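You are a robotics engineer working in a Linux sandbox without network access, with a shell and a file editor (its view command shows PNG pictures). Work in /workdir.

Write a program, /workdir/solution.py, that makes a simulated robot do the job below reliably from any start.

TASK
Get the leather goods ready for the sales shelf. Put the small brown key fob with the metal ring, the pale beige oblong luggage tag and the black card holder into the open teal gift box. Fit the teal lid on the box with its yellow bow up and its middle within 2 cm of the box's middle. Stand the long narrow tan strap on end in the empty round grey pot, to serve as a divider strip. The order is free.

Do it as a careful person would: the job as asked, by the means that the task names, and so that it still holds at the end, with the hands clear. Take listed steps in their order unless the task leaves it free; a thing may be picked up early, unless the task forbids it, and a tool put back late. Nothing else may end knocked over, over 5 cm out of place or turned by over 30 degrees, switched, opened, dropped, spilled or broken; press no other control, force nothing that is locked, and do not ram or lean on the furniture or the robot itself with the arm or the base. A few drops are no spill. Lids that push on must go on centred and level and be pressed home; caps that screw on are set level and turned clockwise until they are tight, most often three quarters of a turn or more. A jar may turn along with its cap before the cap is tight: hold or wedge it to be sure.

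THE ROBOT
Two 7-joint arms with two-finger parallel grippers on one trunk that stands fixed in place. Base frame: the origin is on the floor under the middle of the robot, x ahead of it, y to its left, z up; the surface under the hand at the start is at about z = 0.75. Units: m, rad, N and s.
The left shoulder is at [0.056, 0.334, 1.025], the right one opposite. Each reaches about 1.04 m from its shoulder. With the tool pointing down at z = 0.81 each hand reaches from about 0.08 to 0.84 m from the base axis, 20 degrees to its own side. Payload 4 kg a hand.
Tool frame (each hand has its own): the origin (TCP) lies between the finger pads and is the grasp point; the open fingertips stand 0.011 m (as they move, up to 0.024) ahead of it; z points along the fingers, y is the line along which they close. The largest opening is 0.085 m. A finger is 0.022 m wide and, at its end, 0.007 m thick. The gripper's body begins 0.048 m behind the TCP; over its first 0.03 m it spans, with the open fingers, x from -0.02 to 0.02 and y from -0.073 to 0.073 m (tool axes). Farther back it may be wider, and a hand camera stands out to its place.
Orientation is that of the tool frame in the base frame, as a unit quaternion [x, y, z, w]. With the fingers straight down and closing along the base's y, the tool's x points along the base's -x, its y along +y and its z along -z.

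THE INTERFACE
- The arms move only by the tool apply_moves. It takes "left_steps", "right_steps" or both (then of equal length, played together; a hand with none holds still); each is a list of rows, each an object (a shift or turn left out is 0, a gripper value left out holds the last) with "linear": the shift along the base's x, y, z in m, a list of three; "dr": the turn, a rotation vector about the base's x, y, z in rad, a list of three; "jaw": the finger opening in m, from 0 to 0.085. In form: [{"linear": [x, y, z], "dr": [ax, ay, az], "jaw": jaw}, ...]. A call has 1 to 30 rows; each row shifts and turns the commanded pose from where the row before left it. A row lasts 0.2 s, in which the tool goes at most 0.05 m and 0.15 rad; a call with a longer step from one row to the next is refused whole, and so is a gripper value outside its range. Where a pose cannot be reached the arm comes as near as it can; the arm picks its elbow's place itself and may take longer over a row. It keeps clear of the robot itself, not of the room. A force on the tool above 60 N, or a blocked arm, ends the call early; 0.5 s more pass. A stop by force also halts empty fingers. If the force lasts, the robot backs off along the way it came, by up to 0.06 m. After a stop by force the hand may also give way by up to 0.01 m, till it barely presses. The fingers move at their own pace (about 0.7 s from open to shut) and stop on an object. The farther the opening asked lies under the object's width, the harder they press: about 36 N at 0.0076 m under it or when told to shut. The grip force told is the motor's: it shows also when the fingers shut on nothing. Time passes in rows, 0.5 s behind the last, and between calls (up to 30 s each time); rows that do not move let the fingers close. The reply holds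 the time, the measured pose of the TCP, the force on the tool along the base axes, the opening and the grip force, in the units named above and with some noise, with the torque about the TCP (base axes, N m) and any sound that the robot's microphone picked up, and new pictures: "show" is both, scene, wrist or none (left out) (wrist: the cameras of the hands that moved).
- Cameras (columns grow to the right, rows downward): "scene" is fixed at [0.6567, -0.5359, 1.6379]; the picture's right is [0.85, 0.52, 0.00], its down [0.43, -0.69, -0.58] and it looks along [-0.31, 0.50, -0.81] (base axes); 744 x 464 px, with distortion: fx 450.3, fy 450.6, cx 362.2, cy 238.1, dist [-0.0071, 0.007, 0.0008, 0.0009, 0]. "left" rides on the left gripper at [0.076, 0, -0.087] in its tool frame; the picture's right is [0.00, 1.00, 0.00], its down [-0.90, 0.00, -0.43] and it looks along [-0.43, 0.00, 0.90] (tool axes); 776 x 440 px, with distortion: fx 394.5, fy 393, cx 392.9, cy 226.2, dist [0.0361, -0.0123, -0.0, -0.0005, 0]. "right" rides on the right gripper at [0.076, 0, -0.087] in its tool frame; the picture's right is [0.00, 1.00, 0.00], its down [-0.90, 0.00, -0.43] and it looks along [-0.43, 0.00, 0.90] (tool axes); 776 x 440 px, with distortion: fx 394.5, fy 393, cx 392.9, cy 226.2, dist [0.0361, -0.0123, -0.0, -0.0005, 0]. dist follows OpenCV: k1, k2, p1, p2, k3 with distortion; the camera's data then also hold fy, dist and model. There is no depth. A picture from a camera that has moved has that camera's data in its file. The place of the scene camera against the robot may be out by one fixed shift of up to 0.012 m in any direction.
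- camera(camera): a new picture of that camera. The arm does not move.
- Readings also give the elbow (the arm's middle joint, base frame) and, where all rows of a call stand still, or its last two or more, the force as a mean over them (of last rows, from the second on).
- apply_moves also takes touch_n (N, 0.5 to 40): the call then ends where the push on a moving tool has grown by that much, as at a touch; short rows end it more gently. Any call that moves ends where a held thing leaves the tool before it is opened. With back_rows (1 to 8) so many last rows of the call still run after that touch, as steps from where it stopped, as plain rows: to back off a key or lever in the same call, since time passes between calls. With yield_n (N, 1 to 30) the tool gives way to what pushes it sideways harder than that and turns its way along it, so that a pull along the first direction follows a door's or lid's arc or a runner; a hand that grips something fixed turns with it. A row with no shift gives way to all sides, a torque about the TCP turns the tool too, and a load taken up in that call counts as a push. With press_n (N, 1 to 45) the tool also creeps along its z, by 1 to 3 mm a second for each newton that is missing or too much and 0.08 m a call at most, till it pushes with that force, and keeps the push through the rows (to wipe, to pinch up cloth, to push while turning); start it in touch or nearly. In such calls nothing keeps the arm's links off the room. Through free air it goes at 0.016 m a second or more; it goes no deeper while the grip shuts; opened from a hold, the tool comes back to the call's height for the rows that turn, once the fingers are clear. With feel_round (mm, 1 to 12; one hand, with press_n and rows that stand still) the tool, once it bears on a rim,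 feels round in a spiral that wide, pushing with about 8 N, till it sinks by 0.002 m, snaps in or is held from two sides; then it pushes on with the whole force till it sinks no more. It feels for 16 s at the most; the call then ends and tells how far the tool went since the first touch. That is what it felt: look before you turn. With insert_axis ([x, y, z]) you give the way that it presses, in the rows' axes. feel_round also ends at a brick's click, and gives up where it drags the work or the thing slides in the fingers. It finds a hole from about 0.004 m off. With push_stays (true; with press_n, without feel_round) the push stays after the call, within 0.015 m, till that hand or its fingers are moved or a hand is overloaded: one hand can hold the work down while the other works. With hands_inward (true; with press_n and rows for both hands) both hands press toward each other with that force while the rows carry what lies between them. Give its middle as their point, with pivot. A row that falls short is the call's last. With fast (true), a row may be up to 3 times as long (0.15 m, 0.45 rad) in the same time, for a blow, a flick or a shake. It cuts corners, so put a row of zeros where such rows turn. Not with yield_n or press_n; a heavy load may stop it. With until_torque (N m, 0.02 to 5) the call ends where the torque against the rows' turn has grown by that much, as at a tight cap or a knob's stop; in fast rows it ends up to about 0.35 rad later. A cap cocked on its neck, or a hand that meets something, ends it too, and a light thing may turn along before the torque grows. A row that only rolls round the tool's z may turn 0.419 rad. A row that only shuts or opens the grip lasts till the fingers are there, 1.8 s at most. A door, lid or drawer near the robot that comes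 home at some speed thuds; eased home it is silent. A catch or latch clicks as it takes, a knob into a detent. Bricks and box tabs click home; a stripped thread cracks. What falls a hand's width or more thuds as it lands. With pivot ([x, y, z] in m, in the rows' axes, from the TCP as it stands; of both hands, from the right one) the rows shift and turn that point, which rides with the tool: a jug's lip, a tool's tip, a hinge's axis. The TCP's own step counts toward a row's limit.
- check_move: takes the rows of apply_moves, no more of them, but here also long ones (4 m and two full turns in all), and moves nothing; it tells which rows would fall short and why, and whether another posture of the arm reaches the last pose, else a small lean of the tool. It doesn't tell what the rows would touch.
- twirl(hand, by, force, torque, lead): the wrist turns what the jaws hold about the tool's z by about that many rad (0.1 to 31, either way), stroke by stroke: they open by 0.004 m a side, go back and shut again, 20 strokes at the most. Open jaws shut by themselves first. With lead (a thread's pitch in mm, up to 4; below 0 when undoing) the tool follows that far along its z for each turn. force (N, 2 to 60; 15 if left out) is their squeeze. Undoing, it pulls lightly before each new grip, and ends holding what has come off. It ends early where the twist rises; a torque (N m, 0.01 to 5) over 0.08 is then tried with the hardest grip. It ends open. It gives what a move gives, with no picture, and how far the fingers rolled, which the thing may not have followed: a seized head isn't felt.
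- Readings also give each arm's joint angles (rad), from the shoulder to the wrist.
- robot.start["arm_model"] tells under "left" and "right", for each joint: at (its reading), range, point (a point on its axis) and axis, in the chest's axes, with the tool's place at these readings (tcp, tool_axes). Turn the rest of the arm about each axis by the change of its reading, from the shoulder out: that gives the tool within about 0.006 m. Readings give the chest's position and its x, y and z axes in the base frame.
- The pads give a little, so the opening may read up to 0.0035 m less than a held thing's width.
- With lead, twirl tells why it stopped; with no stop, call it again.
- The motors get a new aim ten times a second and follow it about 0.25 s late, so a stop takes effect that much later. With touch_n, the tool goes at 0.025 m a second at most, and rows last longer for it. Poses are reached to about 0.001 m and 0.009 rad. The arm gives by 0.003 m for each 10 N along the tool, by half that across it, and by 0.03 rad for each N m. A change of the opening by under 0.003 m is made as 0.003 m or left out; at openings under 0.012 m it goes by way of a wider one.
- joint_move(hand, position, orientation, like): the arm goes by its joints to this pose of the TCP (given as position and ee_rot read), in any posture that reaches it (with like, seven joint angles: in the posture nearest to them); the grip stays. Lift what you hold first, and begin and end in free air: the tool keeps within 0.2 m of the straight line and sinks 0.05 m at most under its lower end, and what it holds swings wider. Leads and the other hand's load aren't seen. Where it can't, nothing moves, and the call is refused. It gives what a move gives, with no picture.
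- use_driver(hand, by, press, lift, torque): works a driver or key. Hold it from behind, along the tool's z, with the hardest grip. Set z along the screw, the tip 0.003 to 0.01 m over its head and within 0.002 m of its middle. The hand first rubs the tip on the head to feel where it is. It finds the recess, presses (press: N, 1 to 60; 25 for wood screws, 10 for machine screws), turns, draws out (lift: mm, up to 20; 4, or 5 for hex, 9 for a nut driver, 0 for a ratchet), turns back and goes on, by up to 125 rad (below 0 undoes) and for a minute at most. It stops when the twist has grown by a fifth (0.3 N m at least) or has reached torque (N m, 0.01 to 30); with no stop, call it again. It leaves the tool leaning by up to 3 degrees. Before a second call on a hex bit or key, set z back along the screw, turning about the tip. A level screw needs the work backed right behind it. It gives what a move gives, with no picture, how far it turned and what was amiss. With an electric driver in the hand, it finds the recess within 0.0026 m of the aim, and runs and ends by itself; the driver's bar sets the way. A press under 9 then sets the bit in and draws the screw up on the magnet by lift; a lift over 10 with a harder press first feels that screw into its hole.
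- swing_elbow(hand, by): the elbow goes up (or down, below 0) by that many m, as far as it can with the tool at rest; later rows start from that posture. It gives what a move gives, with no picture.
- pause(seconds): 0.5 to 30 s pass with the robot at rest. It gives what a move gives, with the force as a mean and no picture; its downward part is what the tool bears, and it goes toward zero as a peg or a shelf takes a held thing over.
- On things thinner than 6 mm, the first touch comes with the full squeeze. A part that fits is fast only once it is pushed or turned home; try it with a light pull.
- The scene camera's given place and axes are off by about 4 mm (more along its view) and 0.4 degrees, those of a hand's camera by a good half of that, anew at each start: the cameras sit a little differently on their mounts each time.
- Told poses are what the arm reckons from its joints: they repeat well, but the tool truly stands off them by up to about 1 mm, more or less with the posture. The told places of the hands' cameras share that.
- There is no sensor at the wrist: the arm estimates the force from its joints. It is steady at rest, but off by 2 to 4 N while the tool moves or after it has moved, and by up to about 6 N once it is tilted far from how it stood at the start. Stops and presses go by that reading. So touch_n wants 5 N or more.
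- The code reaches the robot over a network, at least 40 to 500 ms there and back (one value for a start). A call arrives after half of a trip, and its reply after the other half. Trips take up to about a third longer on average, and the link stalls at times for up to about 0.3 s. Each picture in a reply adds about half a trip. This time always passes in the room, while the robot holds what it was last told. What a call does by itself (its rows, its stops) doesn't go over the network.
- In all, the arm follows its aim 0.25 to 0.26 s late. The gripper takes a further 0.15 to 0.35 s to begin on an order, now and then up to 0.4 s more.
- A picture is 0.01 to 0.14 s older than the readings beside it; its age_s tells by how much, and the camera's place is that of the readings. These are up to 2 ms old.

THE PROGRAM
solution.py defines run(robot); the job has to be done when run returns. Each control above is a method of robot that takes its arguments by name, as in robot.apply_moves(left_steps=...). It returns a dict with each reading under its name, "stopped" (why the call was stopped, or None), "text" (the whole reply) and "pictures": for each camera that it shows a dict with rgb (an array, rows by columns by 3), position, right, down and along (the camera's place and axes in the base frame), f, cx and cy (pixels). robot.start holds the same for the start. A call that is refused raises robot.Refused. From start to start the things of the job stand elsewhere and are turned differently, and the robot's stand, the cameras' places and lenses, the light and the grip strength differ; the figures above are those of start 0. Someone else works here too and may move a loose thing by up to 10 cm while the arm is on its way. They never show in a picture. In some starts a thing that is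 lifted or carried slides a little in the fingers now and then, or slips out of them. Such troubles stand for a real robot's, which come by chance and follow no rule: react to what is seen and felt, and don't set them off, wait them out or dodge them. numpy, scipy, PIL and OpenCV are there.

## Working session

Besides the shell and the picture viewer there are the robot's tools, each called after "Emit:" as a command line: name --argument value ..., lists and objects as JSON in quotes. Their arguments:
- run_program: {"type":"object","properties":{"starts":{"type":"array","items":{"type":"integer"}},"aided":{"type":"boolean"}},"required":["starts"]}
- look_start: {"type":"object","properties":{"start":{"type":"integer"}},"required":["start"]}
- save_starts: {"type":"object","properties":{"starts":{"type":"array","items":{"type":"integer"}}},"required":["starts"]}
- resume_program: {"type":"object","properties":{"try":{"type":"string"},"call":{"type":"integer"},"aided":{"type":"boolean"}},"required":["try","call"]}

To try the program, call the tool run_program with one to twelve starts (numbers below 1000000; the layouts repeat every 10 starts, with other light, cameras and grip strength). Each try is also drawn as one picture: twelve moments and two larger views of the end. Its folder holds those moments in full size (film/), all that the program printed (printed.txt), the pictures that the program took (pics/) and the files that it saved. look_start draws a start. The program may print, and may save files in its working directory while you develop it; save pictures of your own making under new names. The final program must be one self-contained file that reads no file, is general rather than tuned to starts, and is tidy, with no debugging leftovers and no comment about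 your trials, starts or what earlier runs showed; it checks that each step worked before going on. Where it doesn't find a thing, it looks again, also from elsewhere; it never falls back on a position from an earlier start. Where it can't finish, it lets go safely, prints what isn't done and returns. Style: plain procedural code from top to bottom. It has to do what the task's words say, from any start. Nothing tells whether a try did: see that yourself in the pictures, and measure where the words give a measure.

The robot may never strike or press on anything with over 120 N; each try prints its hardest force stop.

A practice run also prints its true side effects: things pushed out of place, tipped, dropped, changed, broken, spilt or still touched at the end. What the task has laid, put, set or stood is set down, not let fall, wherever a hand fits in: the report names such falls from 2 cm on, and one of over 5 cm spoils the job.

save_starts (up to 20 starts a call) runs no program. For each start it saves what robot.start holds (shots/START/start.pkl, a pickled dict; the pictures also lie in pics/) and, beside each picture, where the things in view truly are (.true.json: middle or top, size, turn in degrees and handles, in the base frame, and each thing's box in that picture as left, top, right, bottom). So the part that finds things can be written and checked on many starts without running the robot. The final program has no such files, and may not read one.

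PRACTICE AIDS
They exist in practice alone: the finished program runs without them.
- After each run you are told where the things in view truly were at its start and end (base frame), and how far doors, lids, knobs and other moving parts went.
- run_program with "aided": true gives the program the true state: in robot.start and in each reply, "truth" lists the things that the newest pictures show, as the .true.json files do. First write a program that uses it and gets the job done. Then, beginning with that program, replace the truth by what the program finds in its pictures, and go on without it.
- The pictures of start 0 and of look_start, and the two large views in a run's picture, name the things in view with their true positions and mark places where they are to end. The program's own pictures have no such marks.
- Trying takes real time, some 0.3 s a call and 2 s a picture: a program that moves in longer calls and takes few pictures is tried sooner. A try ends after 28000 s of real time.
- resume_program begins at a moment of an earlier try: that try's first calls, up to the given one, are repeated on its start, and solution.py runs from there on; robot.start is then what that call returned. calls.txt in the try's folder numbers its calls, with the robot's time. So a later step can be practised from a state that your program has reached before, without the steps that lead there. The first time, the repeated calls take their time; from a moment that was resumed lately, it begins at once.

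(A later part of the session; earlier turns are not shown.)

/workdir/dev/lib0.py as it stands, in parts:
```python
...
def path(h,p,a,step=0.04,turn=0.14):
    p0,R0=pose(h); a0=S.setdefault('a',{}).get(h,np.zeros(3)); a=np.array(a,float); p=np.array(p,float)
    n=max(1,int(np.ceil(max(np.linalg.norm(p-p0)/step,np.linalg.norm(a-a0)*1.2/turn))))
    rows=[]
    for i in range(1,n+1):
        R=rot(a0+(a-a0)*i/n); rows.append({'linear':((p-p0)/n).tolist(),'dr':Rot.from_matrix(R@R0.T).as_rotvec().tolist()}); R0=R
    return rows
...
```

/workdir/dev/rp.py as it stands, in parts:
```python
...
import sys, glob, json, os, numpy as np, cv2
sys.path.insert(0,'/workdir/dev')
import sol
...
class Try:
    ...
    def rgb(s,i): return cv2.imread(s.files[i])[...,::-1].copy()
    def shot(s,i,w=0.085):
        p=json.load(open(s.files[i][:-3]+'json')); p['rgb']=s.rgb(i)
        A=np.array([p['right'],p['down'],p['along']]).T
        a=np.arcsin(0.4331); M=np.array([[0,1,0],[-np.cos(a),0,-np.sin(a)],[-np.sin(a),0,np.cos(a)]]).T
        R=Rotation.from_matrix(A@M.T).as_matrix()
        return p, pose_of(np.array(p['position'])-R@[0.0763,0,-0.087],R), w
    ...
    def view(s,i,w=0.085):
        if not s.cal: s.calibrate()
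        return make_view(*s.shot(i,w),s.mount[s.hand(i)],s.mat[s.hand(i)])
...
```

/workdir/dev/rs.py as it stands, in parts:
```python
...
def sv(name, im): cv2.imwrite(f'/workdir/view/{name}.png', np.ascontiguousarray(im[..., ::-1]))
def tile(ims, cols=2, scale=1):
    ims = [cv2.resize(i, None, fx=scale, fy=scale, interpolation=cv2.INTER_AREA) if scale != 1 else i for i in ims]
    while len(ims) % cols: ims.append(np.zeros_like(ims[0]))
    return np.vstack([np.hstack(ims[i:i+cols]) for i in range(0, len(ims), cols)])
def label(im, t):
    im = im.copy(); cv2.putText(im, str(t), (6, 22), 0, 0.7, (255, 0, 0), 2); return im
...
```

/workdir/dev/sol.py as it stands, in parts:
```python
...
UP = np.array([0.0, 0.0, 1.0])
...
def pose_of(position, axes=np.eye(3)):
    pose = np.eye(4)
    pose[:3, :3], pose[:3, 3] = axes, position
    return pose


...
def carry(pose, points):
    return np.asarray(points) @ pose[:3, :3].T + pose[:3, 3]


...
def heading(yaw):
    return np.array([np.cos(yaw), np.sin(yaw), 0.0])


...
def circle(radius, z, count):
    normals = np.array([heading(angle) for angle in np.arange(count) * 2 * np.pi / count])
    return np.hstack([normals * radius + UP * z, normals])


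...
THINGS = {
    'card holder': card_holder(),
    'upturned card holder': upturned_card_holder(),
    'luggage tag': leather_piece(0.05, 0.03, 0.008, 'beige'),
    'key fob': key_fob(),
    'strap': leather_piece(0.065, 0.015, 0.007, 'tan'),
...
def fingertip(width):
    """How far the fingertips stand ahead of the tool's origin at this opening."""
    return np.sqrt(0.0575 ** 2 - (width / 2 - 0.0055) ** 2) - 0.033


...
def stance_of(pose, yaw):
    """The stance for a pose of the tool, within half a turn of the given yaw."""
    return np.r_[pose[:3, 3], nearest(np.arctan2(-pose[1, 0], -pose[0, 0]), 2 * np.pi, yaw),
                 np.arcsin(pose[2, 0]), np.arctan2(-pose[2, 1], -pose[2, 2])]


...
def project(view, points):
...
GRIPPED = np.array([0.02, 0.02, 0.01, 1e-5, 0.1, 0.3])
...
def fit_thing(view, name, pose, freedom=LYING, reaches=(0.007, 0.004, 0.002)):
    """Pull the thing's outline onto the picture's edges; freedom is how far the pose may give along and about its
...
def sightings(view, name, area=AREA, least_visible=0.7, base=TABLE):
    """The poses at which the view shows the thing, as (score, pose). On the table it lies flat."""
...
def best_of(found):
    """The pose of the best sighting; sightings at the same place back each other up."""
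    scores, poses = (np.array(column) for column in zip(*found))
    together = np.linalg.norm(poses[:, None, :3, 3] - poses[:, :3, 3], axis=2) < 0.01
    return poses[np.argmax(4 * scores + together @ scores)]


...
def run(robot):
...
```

Emit:
run_program --starts '[520,521,522,523,524,525,526,527,528,529]'

```text
start 520: the program ran to its end; ended at 459 s after 270 calls; force stops 0; side effects: none; picture: runs/041_start520/film.png
truly, at the start (base frame, m): leather key fob middle [0.584, 0.253, 0.753], turned -170.0 degrees; gift box top [0.482, 0.11, 0.754], turned -161.0 degrees; leather luggage tag middle [0.448, -0.125, 0.751], turned 32.0 degrees; plain card holder middle [0.461, 0.365, 0.753], turned 125.0 degrees; box lid middle [0.645, -0.113, 0.776], turned -92.0 degrees; gift box middle [0.482, 0.11, 0.798], turned -161.0 degrees; leather strap middle [0.505, -0.003, 0.751], turned 85.0 degrees; brush pot top [0.492, -0.356, 0.754], turned -87.0 degrees; brush pot middle [0.492, -0.356, 0.792], turned -87.0 degrees
truly, at the end (base frame, m): leather key fob middle [0.485, 0.118, 0.766], turned -114.0 degrees; gift box top [0.482, 0.11, 0.754], turned -161.0 degrees; leather luggage tag middle [0.48, 0.112, 0.761], turned 64.0 degrees; plain card holder middle [0.475, 0.113, 0.757], turned 63.0 degrees; box lid middle [0.481, 0.111, 0.847], turned -71.0 degrees; gift box middle [0.482, 0.11, 0.798], turned -161.0 degrees; leather strap middle [0.5, -0.338, 0.818], turned -23.0 degrees; brush pot top [0.492, -0.356, 0.754], turned -87.0 degrees; brush pot middle [0.492, -0.356, 0.792], turned -87.0 degrees
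truly, parts that move: rivet press lever turns from 0 (shut) to 55 (open) degrees: -0 at the start, -0 to -0 on the way, -0 at the end; rivet press ram slides from 0 (shut) to 26 (open) mm: -0 at the start, -0 to -0 on the way, -0 at the end; hot stamp ram slides from 0 (shut) to 26 (open) mm: -0 at the start, -0 to -0 on the way, -0 at the end
The goods are in the closed box and the strap stands in the pot.

start 521: the program ran to its end; ended at 361 s after 183 calls; force stops 0; side effects: none; picture: runs/041_start521/film.png
truly, at the start (base frame, m): leather key fob middle [0.391, 0.277, 0.753], turned 133.0 degrees; gift box top [0.52, 0.077, 0.754], turned 3.0 degrees; leather luggage tag middle [0.503, -0.256, 0.751], turned -151.0 degrees; plain card holder middle [0.352, 0.38, 0.753], turned 3.0 degrees; box lid middle [0.548, -0.129, 0.776], turned -10.0 degrees; gift box middle [0.52, 0.077, 0.798], turned 3.0 degrees; leather strap middle [0.381, -0.004, 0.751], turned -54.0 degrees; brush pot middle [0.442, -0.331, 0.792], turned -12.0 degrees; rivet press lever middle [0.778, 0.334, 1.039], turned to -0.0 degrees (shut 0.0, open 55.0); rivet press ram middle [0.74, 0.3, 0.895], slid to -0.0 (shut 0.0, open 0.026); brown whisker middle [0.638, 0.204, 0.756], turned -62.0 degrees; brown whisker middle [0.644, 0.155, 0.756], turned 74.0 degrees; brown nose middle [0.651, 0.181, 0.755], turned 96.0 degrees; brown cat holder middle [0.644, 0.18, 0.753], turned 96.0 degrees; crooked brown whisker middle [0.659, 0.209, 0.756], turned 144.0 degrees; brown whisker middle [0.663, 0.157, 0.756], turned -62.0 degrees
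truly, at the end (base frame, m): leather key fob middle [0.522, 0.072, 0.766], turned 138.0 degrees; gift box top [0.519, 0.077, 0.754], turned 3.0 degrees; leather luggage tag middle [0.492, 0.077, 0.762], turned 4.0 degrees; plain card holder middle [0.514, 0.08, 0.757], turned 49.0 degrees; box lid middle [0.52, 0.076, 0.847], turned -87.0 degrees; gift box middle [0.519, 0.077, 0.798], turned 3.0 degrees; leather strap middle [0.448, -0.313, 0.817], turned 162.0 degrees; brush pot top [0.442, -0.331, 0.754], turned -12.0 degrees; brush pot middle [0.442, -0.331, 0.792], turned -12.0 degrees; rivet press lever middle [0.778, 0.334, 1.039], turned to -0.0 degrees (shut 0.0, open 55.0); rivet press ram middle [0.74, 0.3, 0.895], slid to -0.0 (shut 0.0, open 0.026); nylon mallet middle [0.693, 0.413, 0.77], turned -1.0 degrees
truly, parts that move: rivet press lever turns from 0 (shut) to 55 (open) degrees: -0 at the start, -0 to -0 on the way, -0 at the end; rivet press ram slides from 0 (shut) to 26 (open) mm: -0 at the start, -0 to -0 on the way, -0 at the end; hot stamp lever turns from 0 (shut) to 55 (open) degrees: -0 at the start, -0 to -0 on the way, -0 at the end; hot stamp ram slides from 0 (shut) to 26 (open) mm: -0 at the start, -0 to -0 on the way, -0 at the end; hot stamp switch turns from -12 (shut) to 12 (open) degrees: -12 at the start, -12 to -12 on the way, -12 at the end
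The goods are in the closed box and the strap stands in the pot.

start 522: the program ran to its end; ended at 321 s after 169 calls; force stops 0; side effects: none; picture: runs/041_start522/film.png
truly, at the start (base frame, m): leather key fob middle [0.387, 0.355, 0.753], turned 179.0 degrees; gift box top [0.59, 0.1, 0.754], turned 90.0 degrees; leather luggage tag middle [0.434, -0.137, 0.751], turned -45.0 degrees; plain card holder middle [0.523, 0.244, 0.753], turned -88.0 degrees; box lid middle [0.612, -0.141, 0.776], turned 179.0 degrees; gift box middle [0.59, 0.1, 0.798], turned 90.0 degrees; leather strap middle [0.402, 0.027, 0.751], turned -10.0 degrees; brush pot top [0.457, -0.386, 0.754], turned -147.0 degrees; brown whisker middle [0.688, 0.204, 0.756], turned -62.0 degrees; brown whisker middle [0.694, 0.155, 0.756], turned 74.0 degrees; rivet press ram middle [0.79, 0.3, 0.895], slid to -0.0 (shut 0.0, open 0.026); brown nose middle [0.701, 0.181, 0.755], turned 96.0 degrees; brown cat holder middle [0.694, 0.18, 0.753], turned 96.0 degrees; rivet press lever middle [0.828, 0.334, 1.039], turned to -0.0 degrees (shut 0.0, open 55.0); crooked brown whisker middle [0.709, 0.209, 0.756], turned 144.0 degrees; brown whisker middle [0.713, 0.157, 0.756], turned -62.0 degrees
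truly, at the end (base frame, m): leather key fob middle [0.598, 0.093, 0.766], turned 135.0 degrees; gift box top [0.591, 0.1, 0.754], turned 90.0 degrees; leather luggage tag middle [0.592, 0.101, 0.761], turned -45.0 degrees; plain card holder middle [0.592, 0.098, 0.757], turned -135.0 degrees; box lid middle [0.591, 0.099, 0.847], turned 180.0 degrees; gift box middle [0.591, 0.1, 0.798], turned 90.0 degrees; leather strap middle [0.457, -0.378, 0.81], turned -5.0 degrees; brush pot top [0.457, -0.386, 0.754], turned -147.0 degrees; brush pot middle [0.457, -0.386, 0.792], turned -147.0 degrees
truly, parts that move: rivet press ram slides from 0 (shut) to 26 (open) mm: -0 at the start, -0 to -0 on the way, -0 at the end; rivet press lever turns from 0 (shut) to 55 (open) degrees: -0 at the start, -0 to -0 on the way, -0 at the end
The goods are in the closed box and the strap stands in the pot.

start 523: the program ran to its end; ended at 329 s after 187 calls; force stops 0; side effects: none; picture: runs/041_start523/film.png
truly, at the start (base frame, m): leather key fob middle [0.365, 0.418, 0.753], turned 142.0 degrees; gift box top [0.54, 0.15, 0.754], turned 90.0 degrees; leather luggage tag middle [0.372, -0.369, 0.751], turned -63.0 degrees; plain card holder middle [0.413, 0.268, 0.753], turned 84.0 degrees; box lid middle [0.452, -0.074, 0.776], turned 14.0 degrees; gift box middle [0.54, 0.15, 0.798], turned 90.0 degrees; leather strap middle [0.348, -0.026, 0.751], turned 158.0 degrees; brush pot top [0.7, -0.2, 0.754], turned 50.0 degrees
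truly, at the end (base frame, m): box lid middle [0.54, 0.151, 0.847], turned 90.0 degrees; gift box middle [0.54, 0.15, 0.798], turned 90.0 degrees; leather strap middle [0.71, -0.184, 0.818], turned 152.0 degrees; brush pot top [0.7, -0.2, 0.754], turned 49.0 degrees; rivet press lever middle [0.778, 0.384, 1.039], turned to -0.0 degrees (shut 0.0, open 55.0); rivet press ram middle [0.74, 0.35, 0.895], slid to -0.0 (shut 0.0, open 0.026)
truly, parts that move: rivet press lever turns from 0 (shut) to 55 (open) degrees: -0 at the start, -0 to -0 on the way, -0 at the end; rivet press ram slides from 0 (shut) to 26 (open) mm: -0 at the start, -0 to -0 on the way, -0 at the end
The goods are in the closed box and the strap stands in the pot.

start 524: the program ran to its end; ended at 399 s after 210 calls; force stops 0; side effects: none; picture: runs/041_start524/film.png
truly, at the start (base frame, m): leather key fob middle [0.429, 0.302, 0.753], turned -93.0 degrees; gift box top [0.402, -0.028, 0.754], turned 12.0 degrees; leather luggage tag middle [0.522, -0.145, 0.751], turned -140.0 degrees; plain card holder middle [0.351, 0.177, 0.753], turned -163.0 degrees; box lid middle [0.507, -0.305, 0.776], turned 4.0 degrees; gift box middle [0.402, -0.028, 0.798], turned 12.0 degrees; leather strap middle [0.31, -0.159, 0.751], turned 75.0 degrees; brush pot top [0.377, -0.283, 0.754], turned 0.0 degrees; brush pot middle [0.377, -0.283, 0.792], turned 0.0 degrees; rivet press lever middle [0.728, 0.284, 1.039], turned to -0.0 degrees (shut 0.0, open 55.0); rivet press ram middle [0.69, 0.25, 0.895], slid to -0.0 (shut 0.0, open 0.026); brown whisker middle [0.588, 0.155, 0.756], turned -62.0 degrees; brown whisker middle [0.594, 0.105, 0.756], turned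 74.0 degrees; brown nose middle [0.601, 0.131, 0.755], turned 96.0 degrees; brown cat holder middle [0.593, 0.13, 0.753], turned 96.0 degrees; crooked brown whisker middle [0.609, 0.159, 0.756], turned 144.0 degrees
truly, at the end (base frame, m): leather key fob middle [0.407, -0.02, 0.766], turned -124.0 degrees; gift box top [0.403, -0.027, 0.754], turned 12.0 degrees; leather luggage tag middle [0.404, -0.028, 0.761], turned -123.0 degrees; plain card holder middle [0.407, -0.029, 0.757], turned -122.0 degrees; box lid middle [0.403, -0.027, 0.847], turned 12.0 degrees; gift box middle [0.403, -0.027, 0.798], turned 12.0 degrees; leather strap middle [0.369, -0.264, 0.819], turned 24.0 degrees; brush pot top [0.377, -0.283, 0.754], turned 0.0 degrees; brush pot middle [0.377, -0.283, 0.792], turned 0.0 degrees; hot stamp press middle [0.672, 0.485, 0.862], turned 90.0 degrees; nylon mallet middle [0.643, 0.364, 0.77], turned -1.0 degrees
truly, parts that move: rivet press lever turns from 0 (shut) to 55 (open) degrees: -0 at the start, -0 to -0 on the way, -0 at the end; rivet press ram slides from 0 (shut) to 26 (open) mm: -0 at the start, -0 to -0 on the way, -0 at the end; hot stamp ram slides from 0 (shut) to 26 (open) mm: -0 at the start, -0 to -0 on the way, -0 at the end
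The goods are in the closed box and the strap stands in the pot.

start 525: the program ran to its end; ended at 400 s after 228 calls; force stops 0; side effects: none; picture: runs/041_start525/film.png
truly, at the start (base frame, m): leather key fob middle [0.528, 0.438, 0.753], turned -65.0 degrees; gift box top [0.54, 0.1, 0.754], turned 90.0 degrees; leather luggage tag middle [0.452, -0.377, 0.751], turned -155.0 degrees; plain card holder middle [0.431, 0.335, 0.753], turned -86.0 degrees; box lid middle [0.433, -0.219, 0.776], turned -154.0 degrees; gift box middle [0.54, 0.1, 0.798], turned 90.0 degrees; leather strap middle [0.408, 0.155, 0.751], turned 19.0 degrees; rivet press lever middle [0.778, 0.334, 1.039], turned to -0.0 degrees (shut 0.0, open 55.0); brush pot middle [0.537, -0.367, 0.792], turned -84.0 degrees; rivet press ram middle [0.74, 0.3, 0.895], slid to -0.0 (shut 0.0, open 0.026); brown whisker middle [0.638, 0.204, 0.756], turned -62.0 degrees
truly, at the end (base frame, m): box lid middle [0.541, 0.101, 0.847], turned 0.0 degrees; gift box middle [0.541, 0.101, 0.798], turned 90.0 degrees; leather strap middle [0.53, -0.35, 0.817], turned 23.0 degrees; brush pot middle [0.537, -0.367, 0.792], turned -84.0 degrees; rivet press lever middle [0.778, 0.334, 1.039], turned to -0.0 degrees (shut 0.0, open 55.0); rivet press ram middle [0.74, 0.3, 0.895], slid to -0.0 (shut 0.0, open 0.026); nylon mallet middle [0.693, 0.413, 0.77], turned -1.0 degrees
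truly, parts that move: rivet press lever turns from 0 (shut) to 55 (open) degrees: -0 at the start, -0 to -0 on the way, -0 at the end; rivet press ram slides from 0 (shut) to 26 (open) mm: -0 at the start, -0 to -0 on the way, -0 at the end; hot stamp lever turns from 0 (shut) to 55 (open) degrees: -0 at the start, -0 to -0 on the way, -0 at the end; hot stamp ram slides from 0 (shut) to 26 (open) mm: -0 at the start, -0 to -0 on the way, -0 at the end
The goods are in the closed box and the strap stands in the pot.

start 526: the program ran to its end; ended at 281 s after 162 calls; force stops 0; side effects: none; picture: runs/041_start526/film.png
truly, at the start (base frame, m): leather key fob middle [0.459, 0.438, 0.753], turned 176.0 degrees; gift box top [0.54, 0.1, 0.754], turned 90.0 degrees; leather luggage tag middle [0.424, -0.359, 0.751], turned -116.0 degrees; plain card holder middle [0.369, 0.162, 0.753], turned 52.0 degrees; box lid middle [0.53, -0.124, 0.776], turned -174.0 degrees; gift box middle [0.54, 0.1, 0.798], turned 90.0 degrees; leather strap middle [0.368, -0.12, 0.751], turned -81.0 degrees; brush pot top [0.73, -0.232, 0.754], turned -107.0 degrees; rivet press lever middle [0.778, 0.334, 1.039], turned to -0.0 degrees (shut 0.0, open 55.0); rivet press ram middle [0.74, 0.3, 0.895], slid to -0.0 (shut 0.0, open 0.026); brown whisker middle [0.638, 0.205, 0.756], turned -62.0 degrees; brown nose middle [0.651, 0.181, 0.755], turned 96.0 degrees; brown cat holder middle [0.643, 0.18, 0.753], turned 96.0 degrees; crooked brown whisker middle [0.659, 0.209, 0.756], turned 144.0 degrees; brown whisker middle [0.663, 0.157, 0.756], turned -62.0 degrees
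truly, at the end (base frame, m): leather key fob middle [0.551, 0.096, 0.764], turned 177.0 degrees; gift box top [0.54, 0.101, 0.754], turned 90.0 degrees; leather luggage tag middle [0.51, 0.101, 0.762], turned 0.0 degrees; plain card holder middle [0.537, 0.106, 0.757], turned 44.0 degrees; box lid middle [0.54, 0.102, 0.847], turned -180.0 degrees; gift box middle [0.54, 0.101, 0.798], turned 90.0 degrees; leather strap middle [0.74, -0.249, 0.819], turned -149.0 degrees; brush pot top [0.73, -0.232, 0.754], turned -107.0 degrees; rivet press lever middle [0.778, 0.334, 1.039], turned to -0.0 degrees (shut 0.0, open 55.0); rivet press ram middle [0.74, 0.3, 0.895], slid to -0.0 (shut 0.0, open 0.026); nylon mallet middle [0.693, 0.414, 0.77], turned -1.0 degrees
truly, parts that move: rivet press lever turns from 0 (shut) to 55 (open) degrees: -0 at the start, -0 to -0 on the way, -0 at the end; rivet press ram slides from 0 (shut) to 26 (open) mm: -0 at the start, -0 to -0 on the way, -0 at the end; hot stamp lever turns from 0 (shut) to 55 (open) degrees: -0 at the start, -0 to -0 on the way, -0 at the end; hot stamp ram slides from 0 (shut) to 26 (open) mm: -0 at the start, -0 to -0 on the way, -0 at the end
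The goods are in the closed box and the strap stands in the pot.

start 527: the program ran to its end; ended at 375 s after 195 calls; force stops 0; side effects: none; picture: runs/041_start527/film.png
truly, at the start (base frame, m): leather key fob middle [0.581, 0.233, 0.753], turned -30.0 degrees; gift box top [0.59, 0.1, 0.754], turned 90.0 degrees; leather luggage tag middle [0.576, -0.4, 0.751], turned 101.0 degrees; plain card holder middle [0.417, 0.386, 0.753], turned 37.0 degrees; box lid middle [0.685, -0.242, 0.776], turned 175.0 degrees; gift box middle [0.59, 0.1, 0.798], turned 90.0 degrees; leather strap middle [0.435, -0.058, 0.751], turned -10.0 degrees; brush pot top [0.433, -0.318, 0.754], turned -129.0 degrees; brush pot middle [0.433, -0.318, 0.792], turned -129.0 degrees; brown whisker middle [0.688, 0.205, 0.756], turned -62.0 degrees; brown whisker middle [0.694, 0.155, 0.756], turned 74.0 degrees; brown nose middle [0.701, 0.181, 0.755], turned 96.0 degrees; brown cat holder middle [0.693, 0.18, 0.753], turned 96.0 degrees; rivet press ram middle [0.79, 0.3, 0.895], slid to -0.0 (shut 0.0, open 0.026); crooked brown whisker middle [0.709, 0.209, 0.756], turned 144.0 degrees; brown whisker middle [0.713, 0.157, 0.756], turned -62.0 degrees
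truly, at the end (base frame, m): leather key fob middle [0.581, 0.108, 0.766], turned -45.0 degrees; gift box top [0.59, 0.1, 0.754], turned 90.0 degrees; leather luggage tag middle [0.591, 0.1, 0.761], turned 136.0 degrees; plain card holder middle [0.586, 0.104, 0.757], turned 45.0 degrees; box lid middle [0.59, 0.099, 0.847], turned -180.0 degrees; gift box middle [0.59, 0.1, 0.798], turned 90.0 degrees; leather strap middle [0.441, -0.301, 0.818], turned 155.0 degrees; brush pot top [0.433, -0.318, 0.754], turned -129.0 degrees; brush pot middle [0.433, -0.318, 0.792], turned -129.0 degrees
truly, parts that move: rivet press ram slides from 0 (shut) to 26 (open) mm: -0 at the start, -0 to -0 on the way, -0 at the end; rivet press lever turns from 0 (shut) to 55 (open) degrees: -0 at the start, -0 to -0 on the way, -0 at the end
The goods are in the closed box and the strap stands in the pot.

start 528: the program ran to its end; ended at 331 s after 190 calls; force stops 0; side effects: none; picture: runs/041_start528/film.png
truly, at the start (base frame, m): leather key fob middle [0.443, 0.379, 0.753], turned 62.0 degrees; gift box top [0.328, 0.048, 0.754], turned 16.0 degrees; leather luggage tag middle [0.483, -0.307, 0.751], turned 66.0 degrees; plain card holder middle [0.329, 0.264, 0.753], turned 149.0 degrees; box lid middle [0.518, -0.011, 0.776], turned -32.0 degrees; gift box middle [0.328, 0.048, 0.798], turned 16.0 degrees; leather strap middle [0.322, -0.155, 0.751], turned 80.0 degrees; brush pot top [0.596, -0.218, 0.754], turned 146.0 degrees; rivet press lever middle [0.728, 0.334, 1.039], turned to -0.0 degrees (shut 0.0, open 55.0); rivet press ram middle [0.69, 0.3, 0.895], slid to -0.0 (shut 0.0, open 0.026); brush pot middle [0.596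, -0.218, 0.792], turned 146.0 degrees; brown whisker middle [0.588, 0.204, 0.756], turned -62.0 degrees; brown whisker middle [0.594, 0.155, 0.756], turned 74.0 degrees; brown nose middle [0.601, 0.181, 0.755], turned 96.0 degrees; brown cat holder middle [0.594, 0.18, 0.753], turned 96.0 degrees; crooked brown whisker middle [0.609, 0.209, 0.756], turned 144.0 degrees
truly, at the end (base frame, m): leather key fob middle [0.321, 0.038, 0.766], turned 62.0 degrees; gift box top [0.328, 0.048, 0.754], turned 16.0 degrees; leather luggage tag middle [0.328, 0.048, 0.761], turned 62.0 degrees; plain card holder middle [0.322, 0.05, 0.757], turned 62.0 degrees; box lid middle [0.327, 0.048, 0.847], turned -74.0 degrees; gift box middle [0.328, 0.048, 0.798], turned 16.0 degrees; leather strap middle [0.61, -0.205, 0.818], turned 137.0 degrees; brush pot top [0.596, -0.218, 0.754], turned 146.0 degrees; rivet press lever middle [0.728, 0.334, 1.039], turned to -0.0 degrees (shut 0.0, open 55.0); rivet press ram middle [0.69, 0.3, 0.895], slid to -0.0 (shut 0.0, open 0.026); nylon mallet middle [0.643, 0.413, 0.77], turned -1.0 degrees; brush pot middle [0.596, -0.218, 0.792], turned 146.0 degrees; hot stamp press middle [0.672, 0.535, 0.862], turned 90.0 degrees; brown whisker middle [0.588, 0.204, 0.756], turned -62.0 degrees
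truly, parts that move: rivet press lever turns from 0 (shut) to 55 (open) degrees: -0 at the start, -0 to -0 on the way, -0 at the end; rivet press ram slides from 0 (shut) to 26 (open) mm: -0 at the start, -0 to -0 on the way, -0 at the end; hot stamp ram slides from 0 (shut) to 26 (open) mm: -0 at the start, -0 to -0 on the way, -0 at the end
The goods are in the closed box and the strap stands in the pot.

start 529: the program ran to its end; ended at 320 s after 190 calls; force stops 0; side effects: none; picture: runs/041_start529/film.png
truly, at the start (base frame, m): leather key fob middle [0.393, 0.31, 0.753], turned -132.0 degrees; gift box top [0.59, 0.15, 0.754], turned 90.0 degrees; leather luggage tag middle [0.392, -0.376, 0.751], turned 38.0 degrees; plain card holder middle [0.41, 0.185, 0.753], turned -54.0 degrees; box lid middle [0.558, -0.055, 0.776], turned -4.0 degrees; gift box middle [0.59, 0.15, 0.798], turned 90.0 degrees; leather strap middle [0.44, 0.071, 0.751], turned 98.0 degrees; brush pot top [0.597, -0.3, 0.754], turned 61.0 degrees; brush pot middle [0.597, -0.3, 0.792], turned 61.0 degrees
truly, at the end (base frame, m): box lid middle [0.59, 0.151, 0.847], turned 90.0 degrees; gift box middle [0.59, 0.151, 0.798], turned 90.0 degrees; leather strap middle [0.597, -0.28, 0.818], turned 1.0 degrees; brush pot middle [0.597, -0.3, 0.792], turned 61.0 degrees
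truly, parts that move: rivet press lever turns from 0 (shut) to 55 (open) degrees: -0 at the start, -0 to -0 on the way, -0 at the end; rivet press ram slides from 0 (shut) to 26 (open) mm: -0 at the start, -0 to -0 on the way, -0 at the end
The goods are in the closed box and the strap stands in the pot.
```

View /workdir/runs/041_start522/film.png

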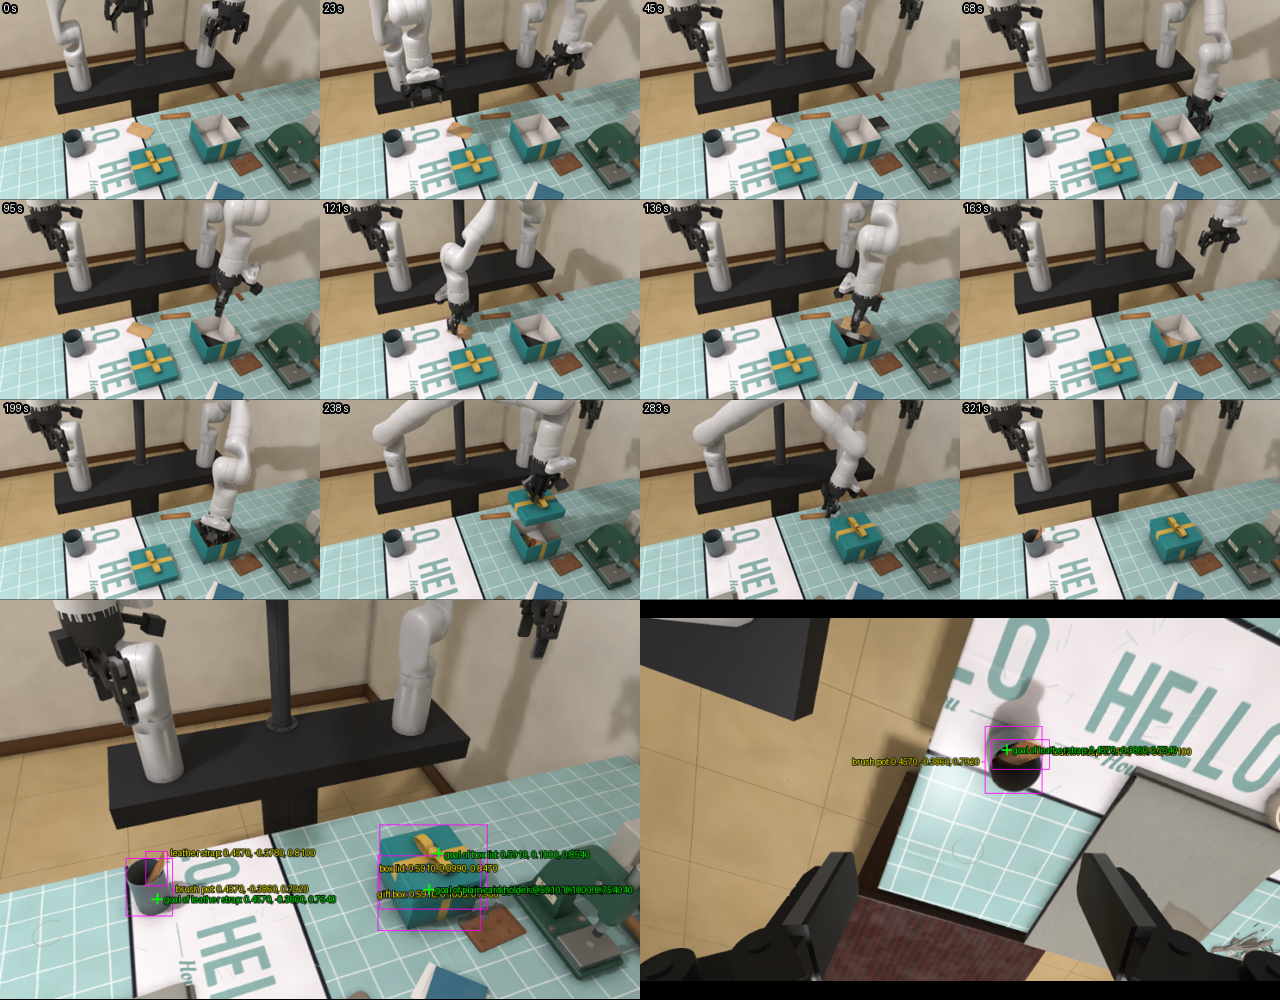

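```bash
cd /workdir && python dev/rp.py 041_start522 $(seq 24 $(( $(ls runs/041_start522/pics/*.png | grep -v /000_ | wc -l) - 1 ))); tail -32 runs/041_start522/calls.txt | tr '\n' ';'
```

```text
24 right [ 0.5688  0.0896  0.9895 -3.0138  0.0089 -0.0008]
25 right [ 0.5728  0.086   0.988  -3.0183  0.0114 -0.0005]
26 right [ 0.4587 -0.3872  0.9901 -1.345   0.0046 -0.0042]
27 right [ 0.4037  0.0262  0.9894 -1.7419  0.0013 -0.0026]
28 right [ 0.4111  0.0716  0.7735 -1.7455 -0.2582 -0.0036]
29 right [ 0.4578 -0.3845  0.8672 -1.433   1.1104 -0.0123]
30 right [ 0.5035 -0.3681  0.9907 -2.7446  0.0075 -0.006 ]
138 257.4 s pause;139 257.7 s camera;140 262.2 s apply_moves;141 263.5 s pause;142 263.8 s camera;143 266.3 s apply_moves;144 269.4 s joint_move;145 269.6 s check_move;146 272.6 s apply_moves;147 273.9 s pause;148 274.1 s camera;149 274.6 s check_move;150 276.3 s apply_moves;151 282.8 s apply_moves;152 285.3 s apply_moves;153 286.5 s pause;154 286.8 s camera;155 287.9 s apply_moves;156 289.8 s apply_moves;157 294.2 s check_move;158 299.8 s apply_moves;159 303.9 s apply_moves;160 306.1 s apply_moves;161 307.4 s pause;162 307.6 s camera;163 309.8 s apply_moves;164 311.3 s apply_moves;165 312.7 s apply_moves;166 316.1 s apply_moves;167 317.3 s pause;168 317.6 s camera;169 320.9 s apply_moves;
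```

View /workdir/view/s.png

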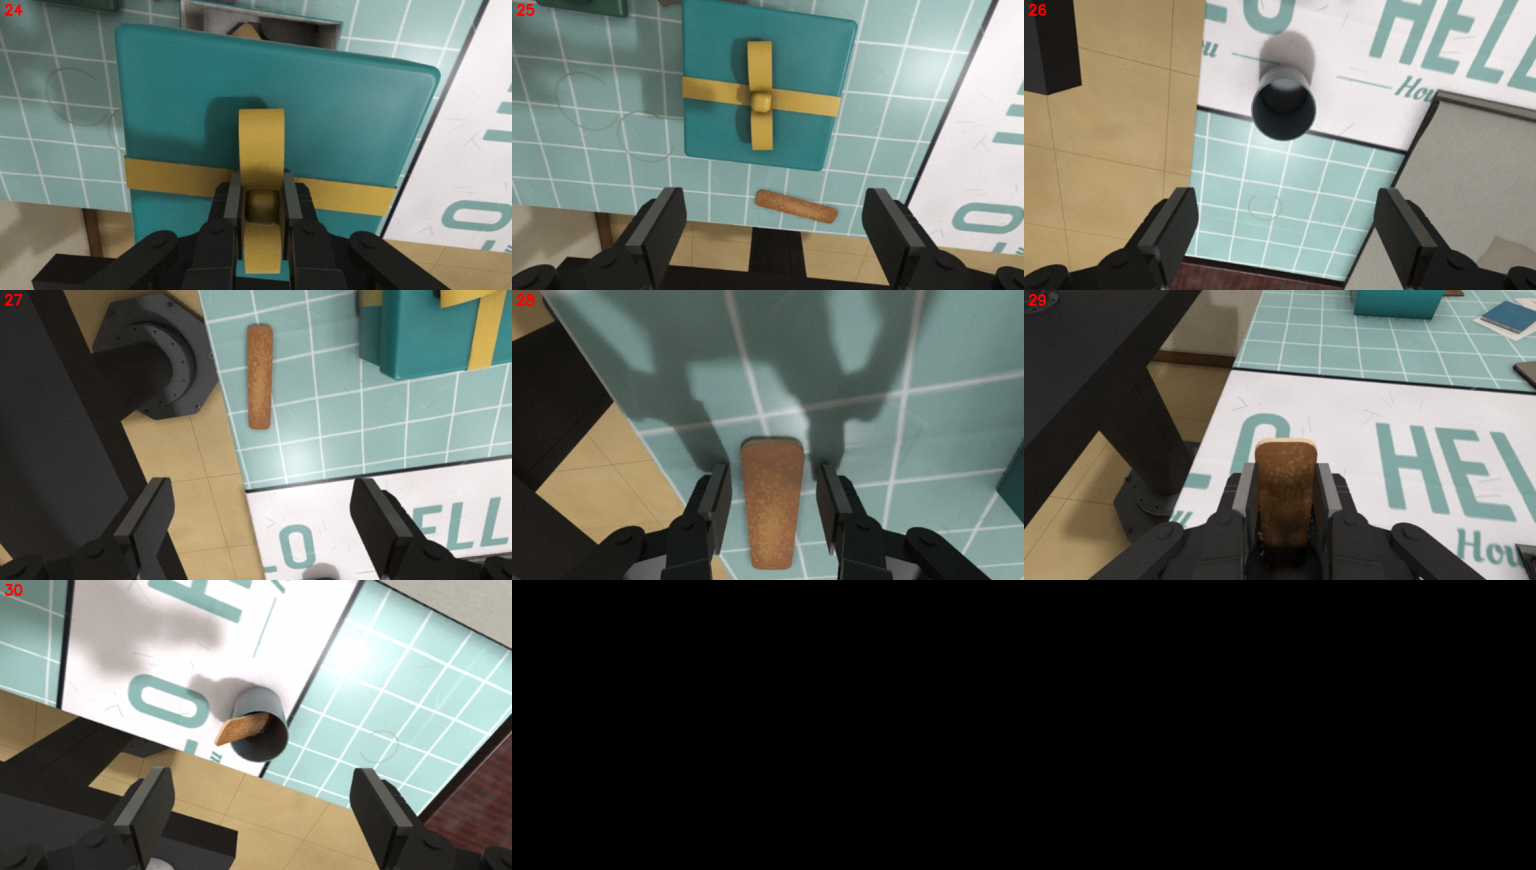

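```bash
cd /workdir && cat > dev/tlean.py <<'EOF'
import sys; sys.path.insert(0,'/workdir/dev')
from rp import *
from multiprocessing import Pool
def one(run):
    try:
        t=Try(run); n=len(t.files)
        ids=[i for i in range(10,min(n,90)) if stance_of(t.shot(i)[1],0)[4]>0.8]
        if not ids: return run,None,None
        i=ids[-1]
        # grasp shot before
        g=max(k for k in range(i) if t.shot(k)[1][2,3]<0.79)
        s=best_of(sightings(t.view(g-1),'strap',least_visible=0.6))
        v=t.view(g,0.044); seen,q,vis=fit_thing(v,'strap',s,reaches=(0.005,0.003))
        adv=(fingertip(0.0295)-fingertip(0.044))-0.0005
        held=np.linalg.inv(pose_of(v['tool'][:3,3]+UP*adv,v['tool'][:3,:3]))@seen; held[1,3]=0
        v=t.view(i,0.0295)
        exp=v['tool']@held
        now,q,vis=fit_thing(v,'strap',exp,GRIPPED,(0.02,0.01,0.005))
        pot=best_of([x for k in range(10,g) for x in sightings(t.view(k),'pot')][-3:])
        yaw=stance_of(v['tool'],0)[3]
        def foot(p):
            e=carry(p,[[-0.065,0,0.0015],[0.065,0,0.0015]]); f=e[e[:,2].argmin()]
            return np.round([-(f-pot[:3,3])@heading(yaw)*1000,(f-pot[:3,3])@heading(yaw+np.pi/2)*1000,(f[2]-0.754)*1000],1)
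        im=t.rgb(i)
        for p in project(v,carry(now,THINGS['strap']['edge'][:,:3])): cv2.circle(im,tuple(int(x) for x in p),1,(255,0,0),-1)
        return run,f"tilt {stance_of(v['tool'],0)[4]:.2f} exp lean {exp[2,2]:.3f} foot {foot(exp)} | seen lean {now[2,2]:.3f} foot {foot(now)} q {q:.2f} vis {vis:.2f}",label(im[170:440,280:510].copy(),run[-3:])
    except Exception as e: return run,repr(e),None
runs=sorted(os.path.basename(r) for r in glob.glob('/workdir/runs/041_start*')+glob.glob('/workdir/runs/038_start*')+glob.glob('/workdir/runs/032_start506'))
ims=[]
with Pool(2) as p:
    for r,s,im in p.imap(one,runs):
        print(r,s,flush=True)
        if im is not None: ims.append(im)
sv('s',tile(ims,7,1))
EOF
time python dev/tlean.py
```

```text
032_start506 tilt 1.11 exp lean 0.199 foot [ 3.9 -0.6  1.8] | seen lean 0.052 foot [18.6 -0.4  0.7] q 0.09 vis 0.67
038_start510 tilt 1.12 exp lean 0.197 foot [ 3.4 -0.8  1.4] | seen lean 0.127 foot [ 8.2 -0.1  4.5] q 0.42 vis 0.66
038_start511 tilt 1.12 exp lean 0.201 foot [ 2.6 -0.6  0.6] | seen lean 0.165 foot [ 3.3 -3.1  4.9] q 0.46 vis 0.66
038_start512 tilt 1.12 exp lean 0.196 foot [ 4.1 -1.2  1.9] | seen lean 0.126 foot [ 8.  -1.4  2.9] q 0.28 vis 0.66
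038_start513 tilt 1.11 exp lean 0.203 foot [ 1.3 -0.9  0.1] | seen lean 0.130 foot [ 7.3 -0.6  2.4] q 0.32 vis 0.67
038_start514 tilt 1.10 exp lean 0.206 foot [3.8 0.4 1.2] | seen lean 0.149 foot [ 5.  -1.   3.8] q 0.36 vis 0.67
038_start515 None
038_start516 tilt 1.11 exp lean 0.197 foot [ 2.9 -0.5  0.7] | seen lean 0.181 foot [ 3. -0.  3.] q 0.40 vis 0.67
038_start517 tilt 1.11 exp lean 0.203 foot [ 3.2 -0.   1.2] | seen lean 0.175 foot [ 3.1 -0.2  5.4] q 0.46 vis 0.67
038_start518 tilt 1.12 exp lean 0.195 foot [4.9 1.3 1.3] | seen lean 0.184 foot [4.8 1.1 3.4] q 0.38 vis 0.69
038_start519 tilt 1.12 exp lean 0.200 foot [3.9 0.5 0.9] | seen lean 0.106 foot [12.7  1.1  1.8] q 0.45 vis 0.66
041_start520 tilt 1.11 exp lean 0.202 foot [ 4.1 -0.1  0.1] | seen lean 0.120 foot [10.  -0.5  3.7] q 0.48 vis 0.67
041_start521 tilt 1.12 exp lean 0.195 foot [ 3.  -0.7 -0.8] | seen lean 0.170 foot [ 2.4 -1.6  3.8] q 0.52 vis 0.67
041_start522 tilt 1.11 exp lean 0.201 foot [2.8 0.9 0.5] | seen lean 0.159 foot [ 2.3 -1.2  3.3] q 0.29 vis 0.67
041_start523 tilt 1.12 exp lean 0.204 foot [2.2 0.5 0.5] | seen lean 0.179 foot [3.8 2.  1.8] q 0.52 vis 0.68
041_start524 tilt 1.12 exp lean 0.196 foot [4.1 0.7 6. ] | seen lean 0.108 foot [11.1  0.3  1.5] q 0.42 vis 0.69
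041_start525 tilt 1.13 exp lean 0.194 foot [3.1 0.6 0.4] | seen lean 0.156 foot [ 2.8 -0.6  3.1] q 0.40 vis 0.66
041_start526 tilt 1.12 exp lean 0.195 foot [3.4 1.1 0.4] | seen lean 0.132 foot [9.3 1.8 1.9] q 0.09 vis 0.67
041_start527 tilt 1.27 exp lean 0.202 foot [2.4 0.6 0.4] | seen lean 0.191 foot [1.1 1.6 2.3] q 0.62 vis 0.52
041_start528 tilt 1.11 exp lean 0.201 foot [3.2 0.7 1.7] | seen lean 0.180 foot [4.2 2.  3.8] q 0.50 vis 0.68
041_start529 tilt 1.11 exp lean 0.199 foot [ 3.3 -1.   0.7] | seen lean 0.182 foot [ 4.2 -0.9  1.5] q 0.40 vis 0.69
real	0m35.644s
user	1m4.118s
sys	0m2.756s
```

View /workdir/view/s.png

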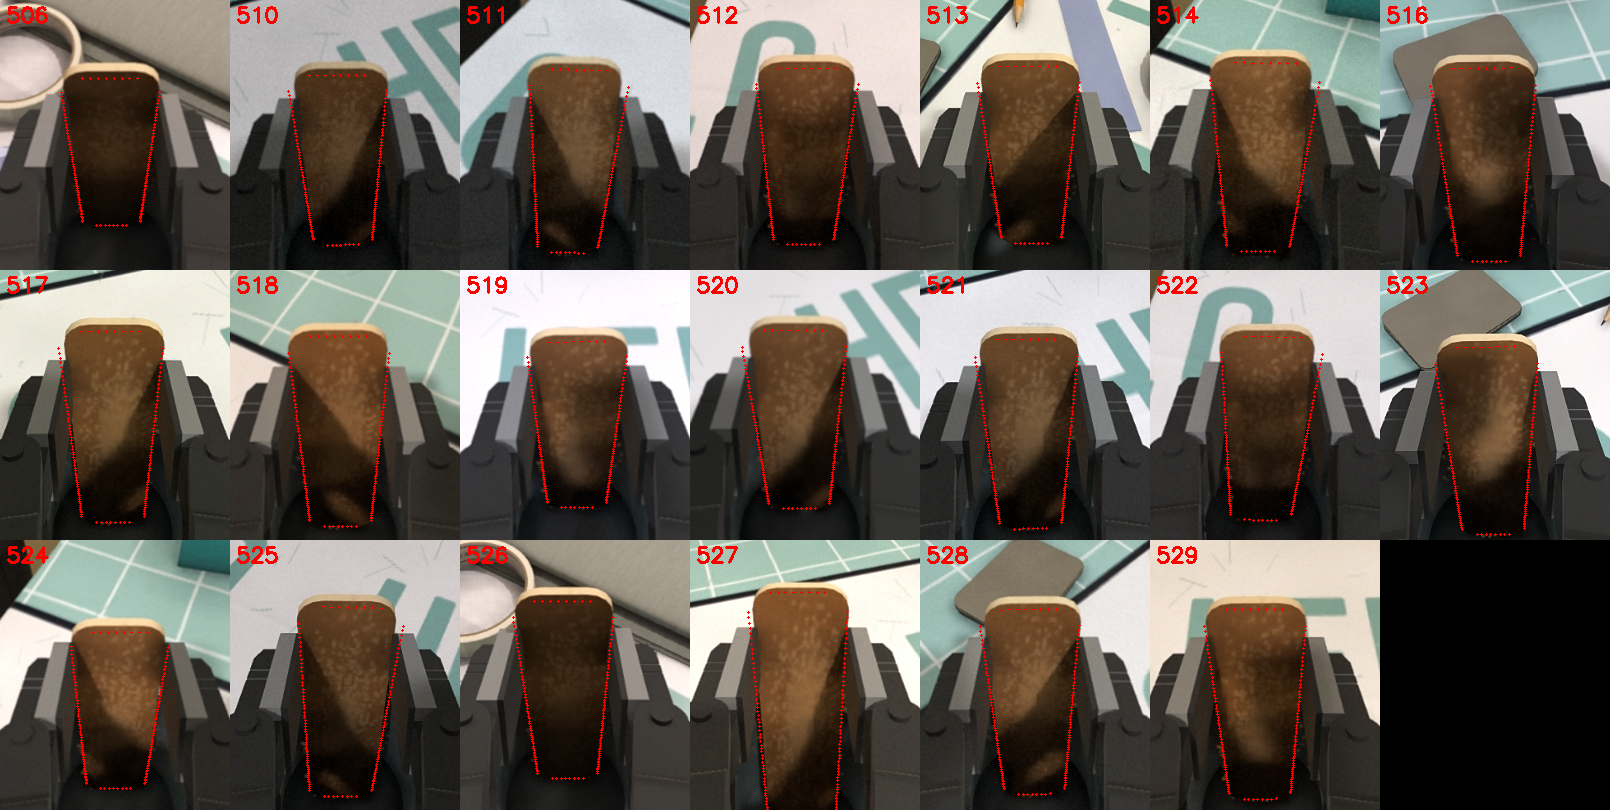

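```bash
cd /workdir && for f in runs/*/log.txt; do if grep -q "strap_stands  strap -> True" $f; then echo "$(basename $(dirname $f)) $(grep -o 'TRUE strap \[[^]]*\] y[-0-9]* t[0-9]*' $f | tail -2 | sed 's/TRUE strap//' | tr '\n' ' ')"; fi; done | awk '{print}' | cut -c1-110
```

```text
017_start100  [0.5, -0.338, 0.822] y158 t88  [0.489, -0.363, 0.81] y160 t121 
017_start101  [0.449, -0.312, 0.821] y161 t90  [0.451, -0.313, 0.819] y160 t90 
017_start102  [0.454, -0.369, 0.819] y8 t87  [0.456, -0.366, 0.818] y5 t84 
017_start103  [0.713, -0.21, 0.821] y52 t83  [0.712, -0.215, 0.818] y37 t79 
017_start104  [0.372, -0.269, 0.819] y24 t83  [0.372, -0.265, 0.817] y19 t75 
017_start105  [0.538, -0.352, 0.819] y-6 t83  [0.543, -0.349, 0.818] y-15 t78 
017_start106  [0.744, -0.229, 0.82] y-80 t83  [0.749, -0.23, 0.818] y-85 t78 
017_start107  [0.44, -0.33, 0.822] y25 t83  [0.439, -0.336, 0.818] y19 t78 
017_start108  [0.596, -0.234, 0.823] y1 t83  [0.592, -0.237, 0.818] y-14 t80 
017_start109  [0.594, -0.28, 0.819] y2 t90  [0.596, -0.28, 0.819] y2 t90 
018_start112  [0.465, -0.37, 0.821] y153 t102  [0.464, -0.369, 0.818] y155 t101 
018_start115  [0.529, -0.353, 0.821] y-152 t101  [0.528, -0.352, 0.816] y-144 t108 
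018_start117  [0.535, -0.155, 0.751] y-53 t0  [0.438, -0.298, 0.819] y163 t82 
019_start120  [0.5, -0.337, 0.819] y158 t81  [0.5, -0.337, 0.819] y157 t82 
019_start122  [0.464, -0.37, 0.821] y153 t79  [0.466, -0.369, 0.818] y153 t78 
019_start125  [0.543, -0.352, 0.818] y-24 t79  [0.544, -0.351, 0.817] y-23 t77 
019_start127  [0.443, -0.336, 0.819] y-154 t82  [0.441, -0.336, 0.818] y-154 t83 
022_start130  [0.499, -0.34, 0.819] y158 t78  [0.5, -0.339, 0.818] y156 t77 
022_start131  [0.447, -0.313, 0.821] y161 t78  [0.448, -0.312, 0.818] y161 t79 
022_start132  [0.454, -0.369, 0.818] y8 t78  [0.454, -0.368, 0.817] y8 t77 
022_start133  [0.702, -0.183, 0.818] y173 t78  [0.703, -0.182, 0.817] y173 t76 
022_start134  [0.367, -0.262, 0.819] y24 t87  [0.369, -0.262, 0.819] y24 t88 
022_start135  [0.529, -0.354, 0.818] y28 t79  [0.528, -0.352, 0.817] y30 t74 
022_start136  [0.739, -0.247, 0.82] y-148 t78  [0.74, -0.248, 0.818] y-150 t79 
022_start137  [0.438, -0.303, 0.818] y-17 t78  [0.439, -0.301, 0.817] y-21 t76 
022_start138  [0.607, -0.205, 0.82] y139 t78  [0.609, -0.204, 0.818] y139 t78 
022_start139  [0.596, -0.284, 0.818] y2 t78  [0.597, -0.282, 0.817] y3 t76 
030_start123  [0.712, -0.213, 0.818] y35 t78  [0.711, -0.215, 0.817] y34 t77 
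031_start140  [0.499, -0.339, 0.819] y158 t81  [0.5, -0.338, 0.818] y157 t80 
031_start141  [0.448, -0.316, 0.821] y161 t78  [0.449, -0.315, 0.817] y156 t74 
031_start142  [0.466, -0.369, 0.821] y153 t82  [0.467, -0.368, 0.819] y152 t82 
031_start143  [0.703, -0.184, 0.82] y172 t78  [0.704, -0.182, 0.818] y171 t77 
031_start144  [0.372, -0.268, 0.818] y24 t78  [0.372, -0.265, 0.817] y20 t75 
031_start145  [0.539, -0.344, 0.82] y-6 t85  [0.542, -0.346, 0.819] y-6 t86 
031_start146  [0.739, -0.248, 0.821] y-148 t79  [0.739, -0.249, 0.818] y-151 t79 
031_start147  [0.438, -0.301, 0.821] y163 t78  [0.439, -0.3, 0.818] y161 t79 
031_start148  [0.328, -0.158, 0.751] y79 t0  [0.597, -0.239, 0.82] y1 t83 
031_start149  [0.596, -0.283, 0.819] y1 t79  [0.596, -0.282, 0.817] y2 t76 
034_start150  [0.505, -0.341, 0.819] y141 t84  [0.505, -0.343, 0.817] y138 t77 
034_start151  [0.43, -0.313, 0.82] y-147 t84  [0.432, -0.315, 0.817] y-149 t76 
034_start152  [0.453, -0.363, 0.819] y7 t89  [0.456, -0.364, 0.819] y6 t88 
034_start157  [0.438, -0.295, 0.819] y-17 t87  [0.44, -0.3, 0.819] y-15 t90 
034_start506  [0.741, -0.251, 0.82] y-148 t85  [0.739, -0.25, 0.818] y-152 t78 
035_start152  [0.455, -0.362, 0.819] y7 t88  [0.458, -0.377, 0.81] y-5 t59 
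035_start156  [0.741, -0.252, 0.821] y-148 t86  [0.738, -0.248, 0.816] y-152 t71 
035_start157  [0.439, -0.296, 0.819] y-17 t88  [0.438, -0.301, 0.817] y-15 t75 
036_start152  [0.454, -0.363, 0.819] y8 t88  [0.457, -0.366, 0.818] y3 t80 
036_start153  [0.713, -0.22, 0.819] y35 t88  [0.711, -0.218, 0.818] y32 t80 
036_start157  [0.44, -0.296, 0.819] y-17 t88  [0.44, -0.298, 0.818] y-18 t80 
036_start159  [0.614, -0.286, 0.819] y-50 t88  [0.613, -0.288, 0.818] y-52 t80 
039_start515  [0.539, -0.351, 0.818] y-6 t79  [0.541, -0.35, 0.817] y-7 t77 
040_start165  [0.548, -0.354, 0.818] y-40 t78  [0.549, -0.354, 0.817] y-41 t75 
040_start175  [0.548, -0.354, 0.821] y140 t79  [0.55, -0.352, 0.818] y139 t78 
```

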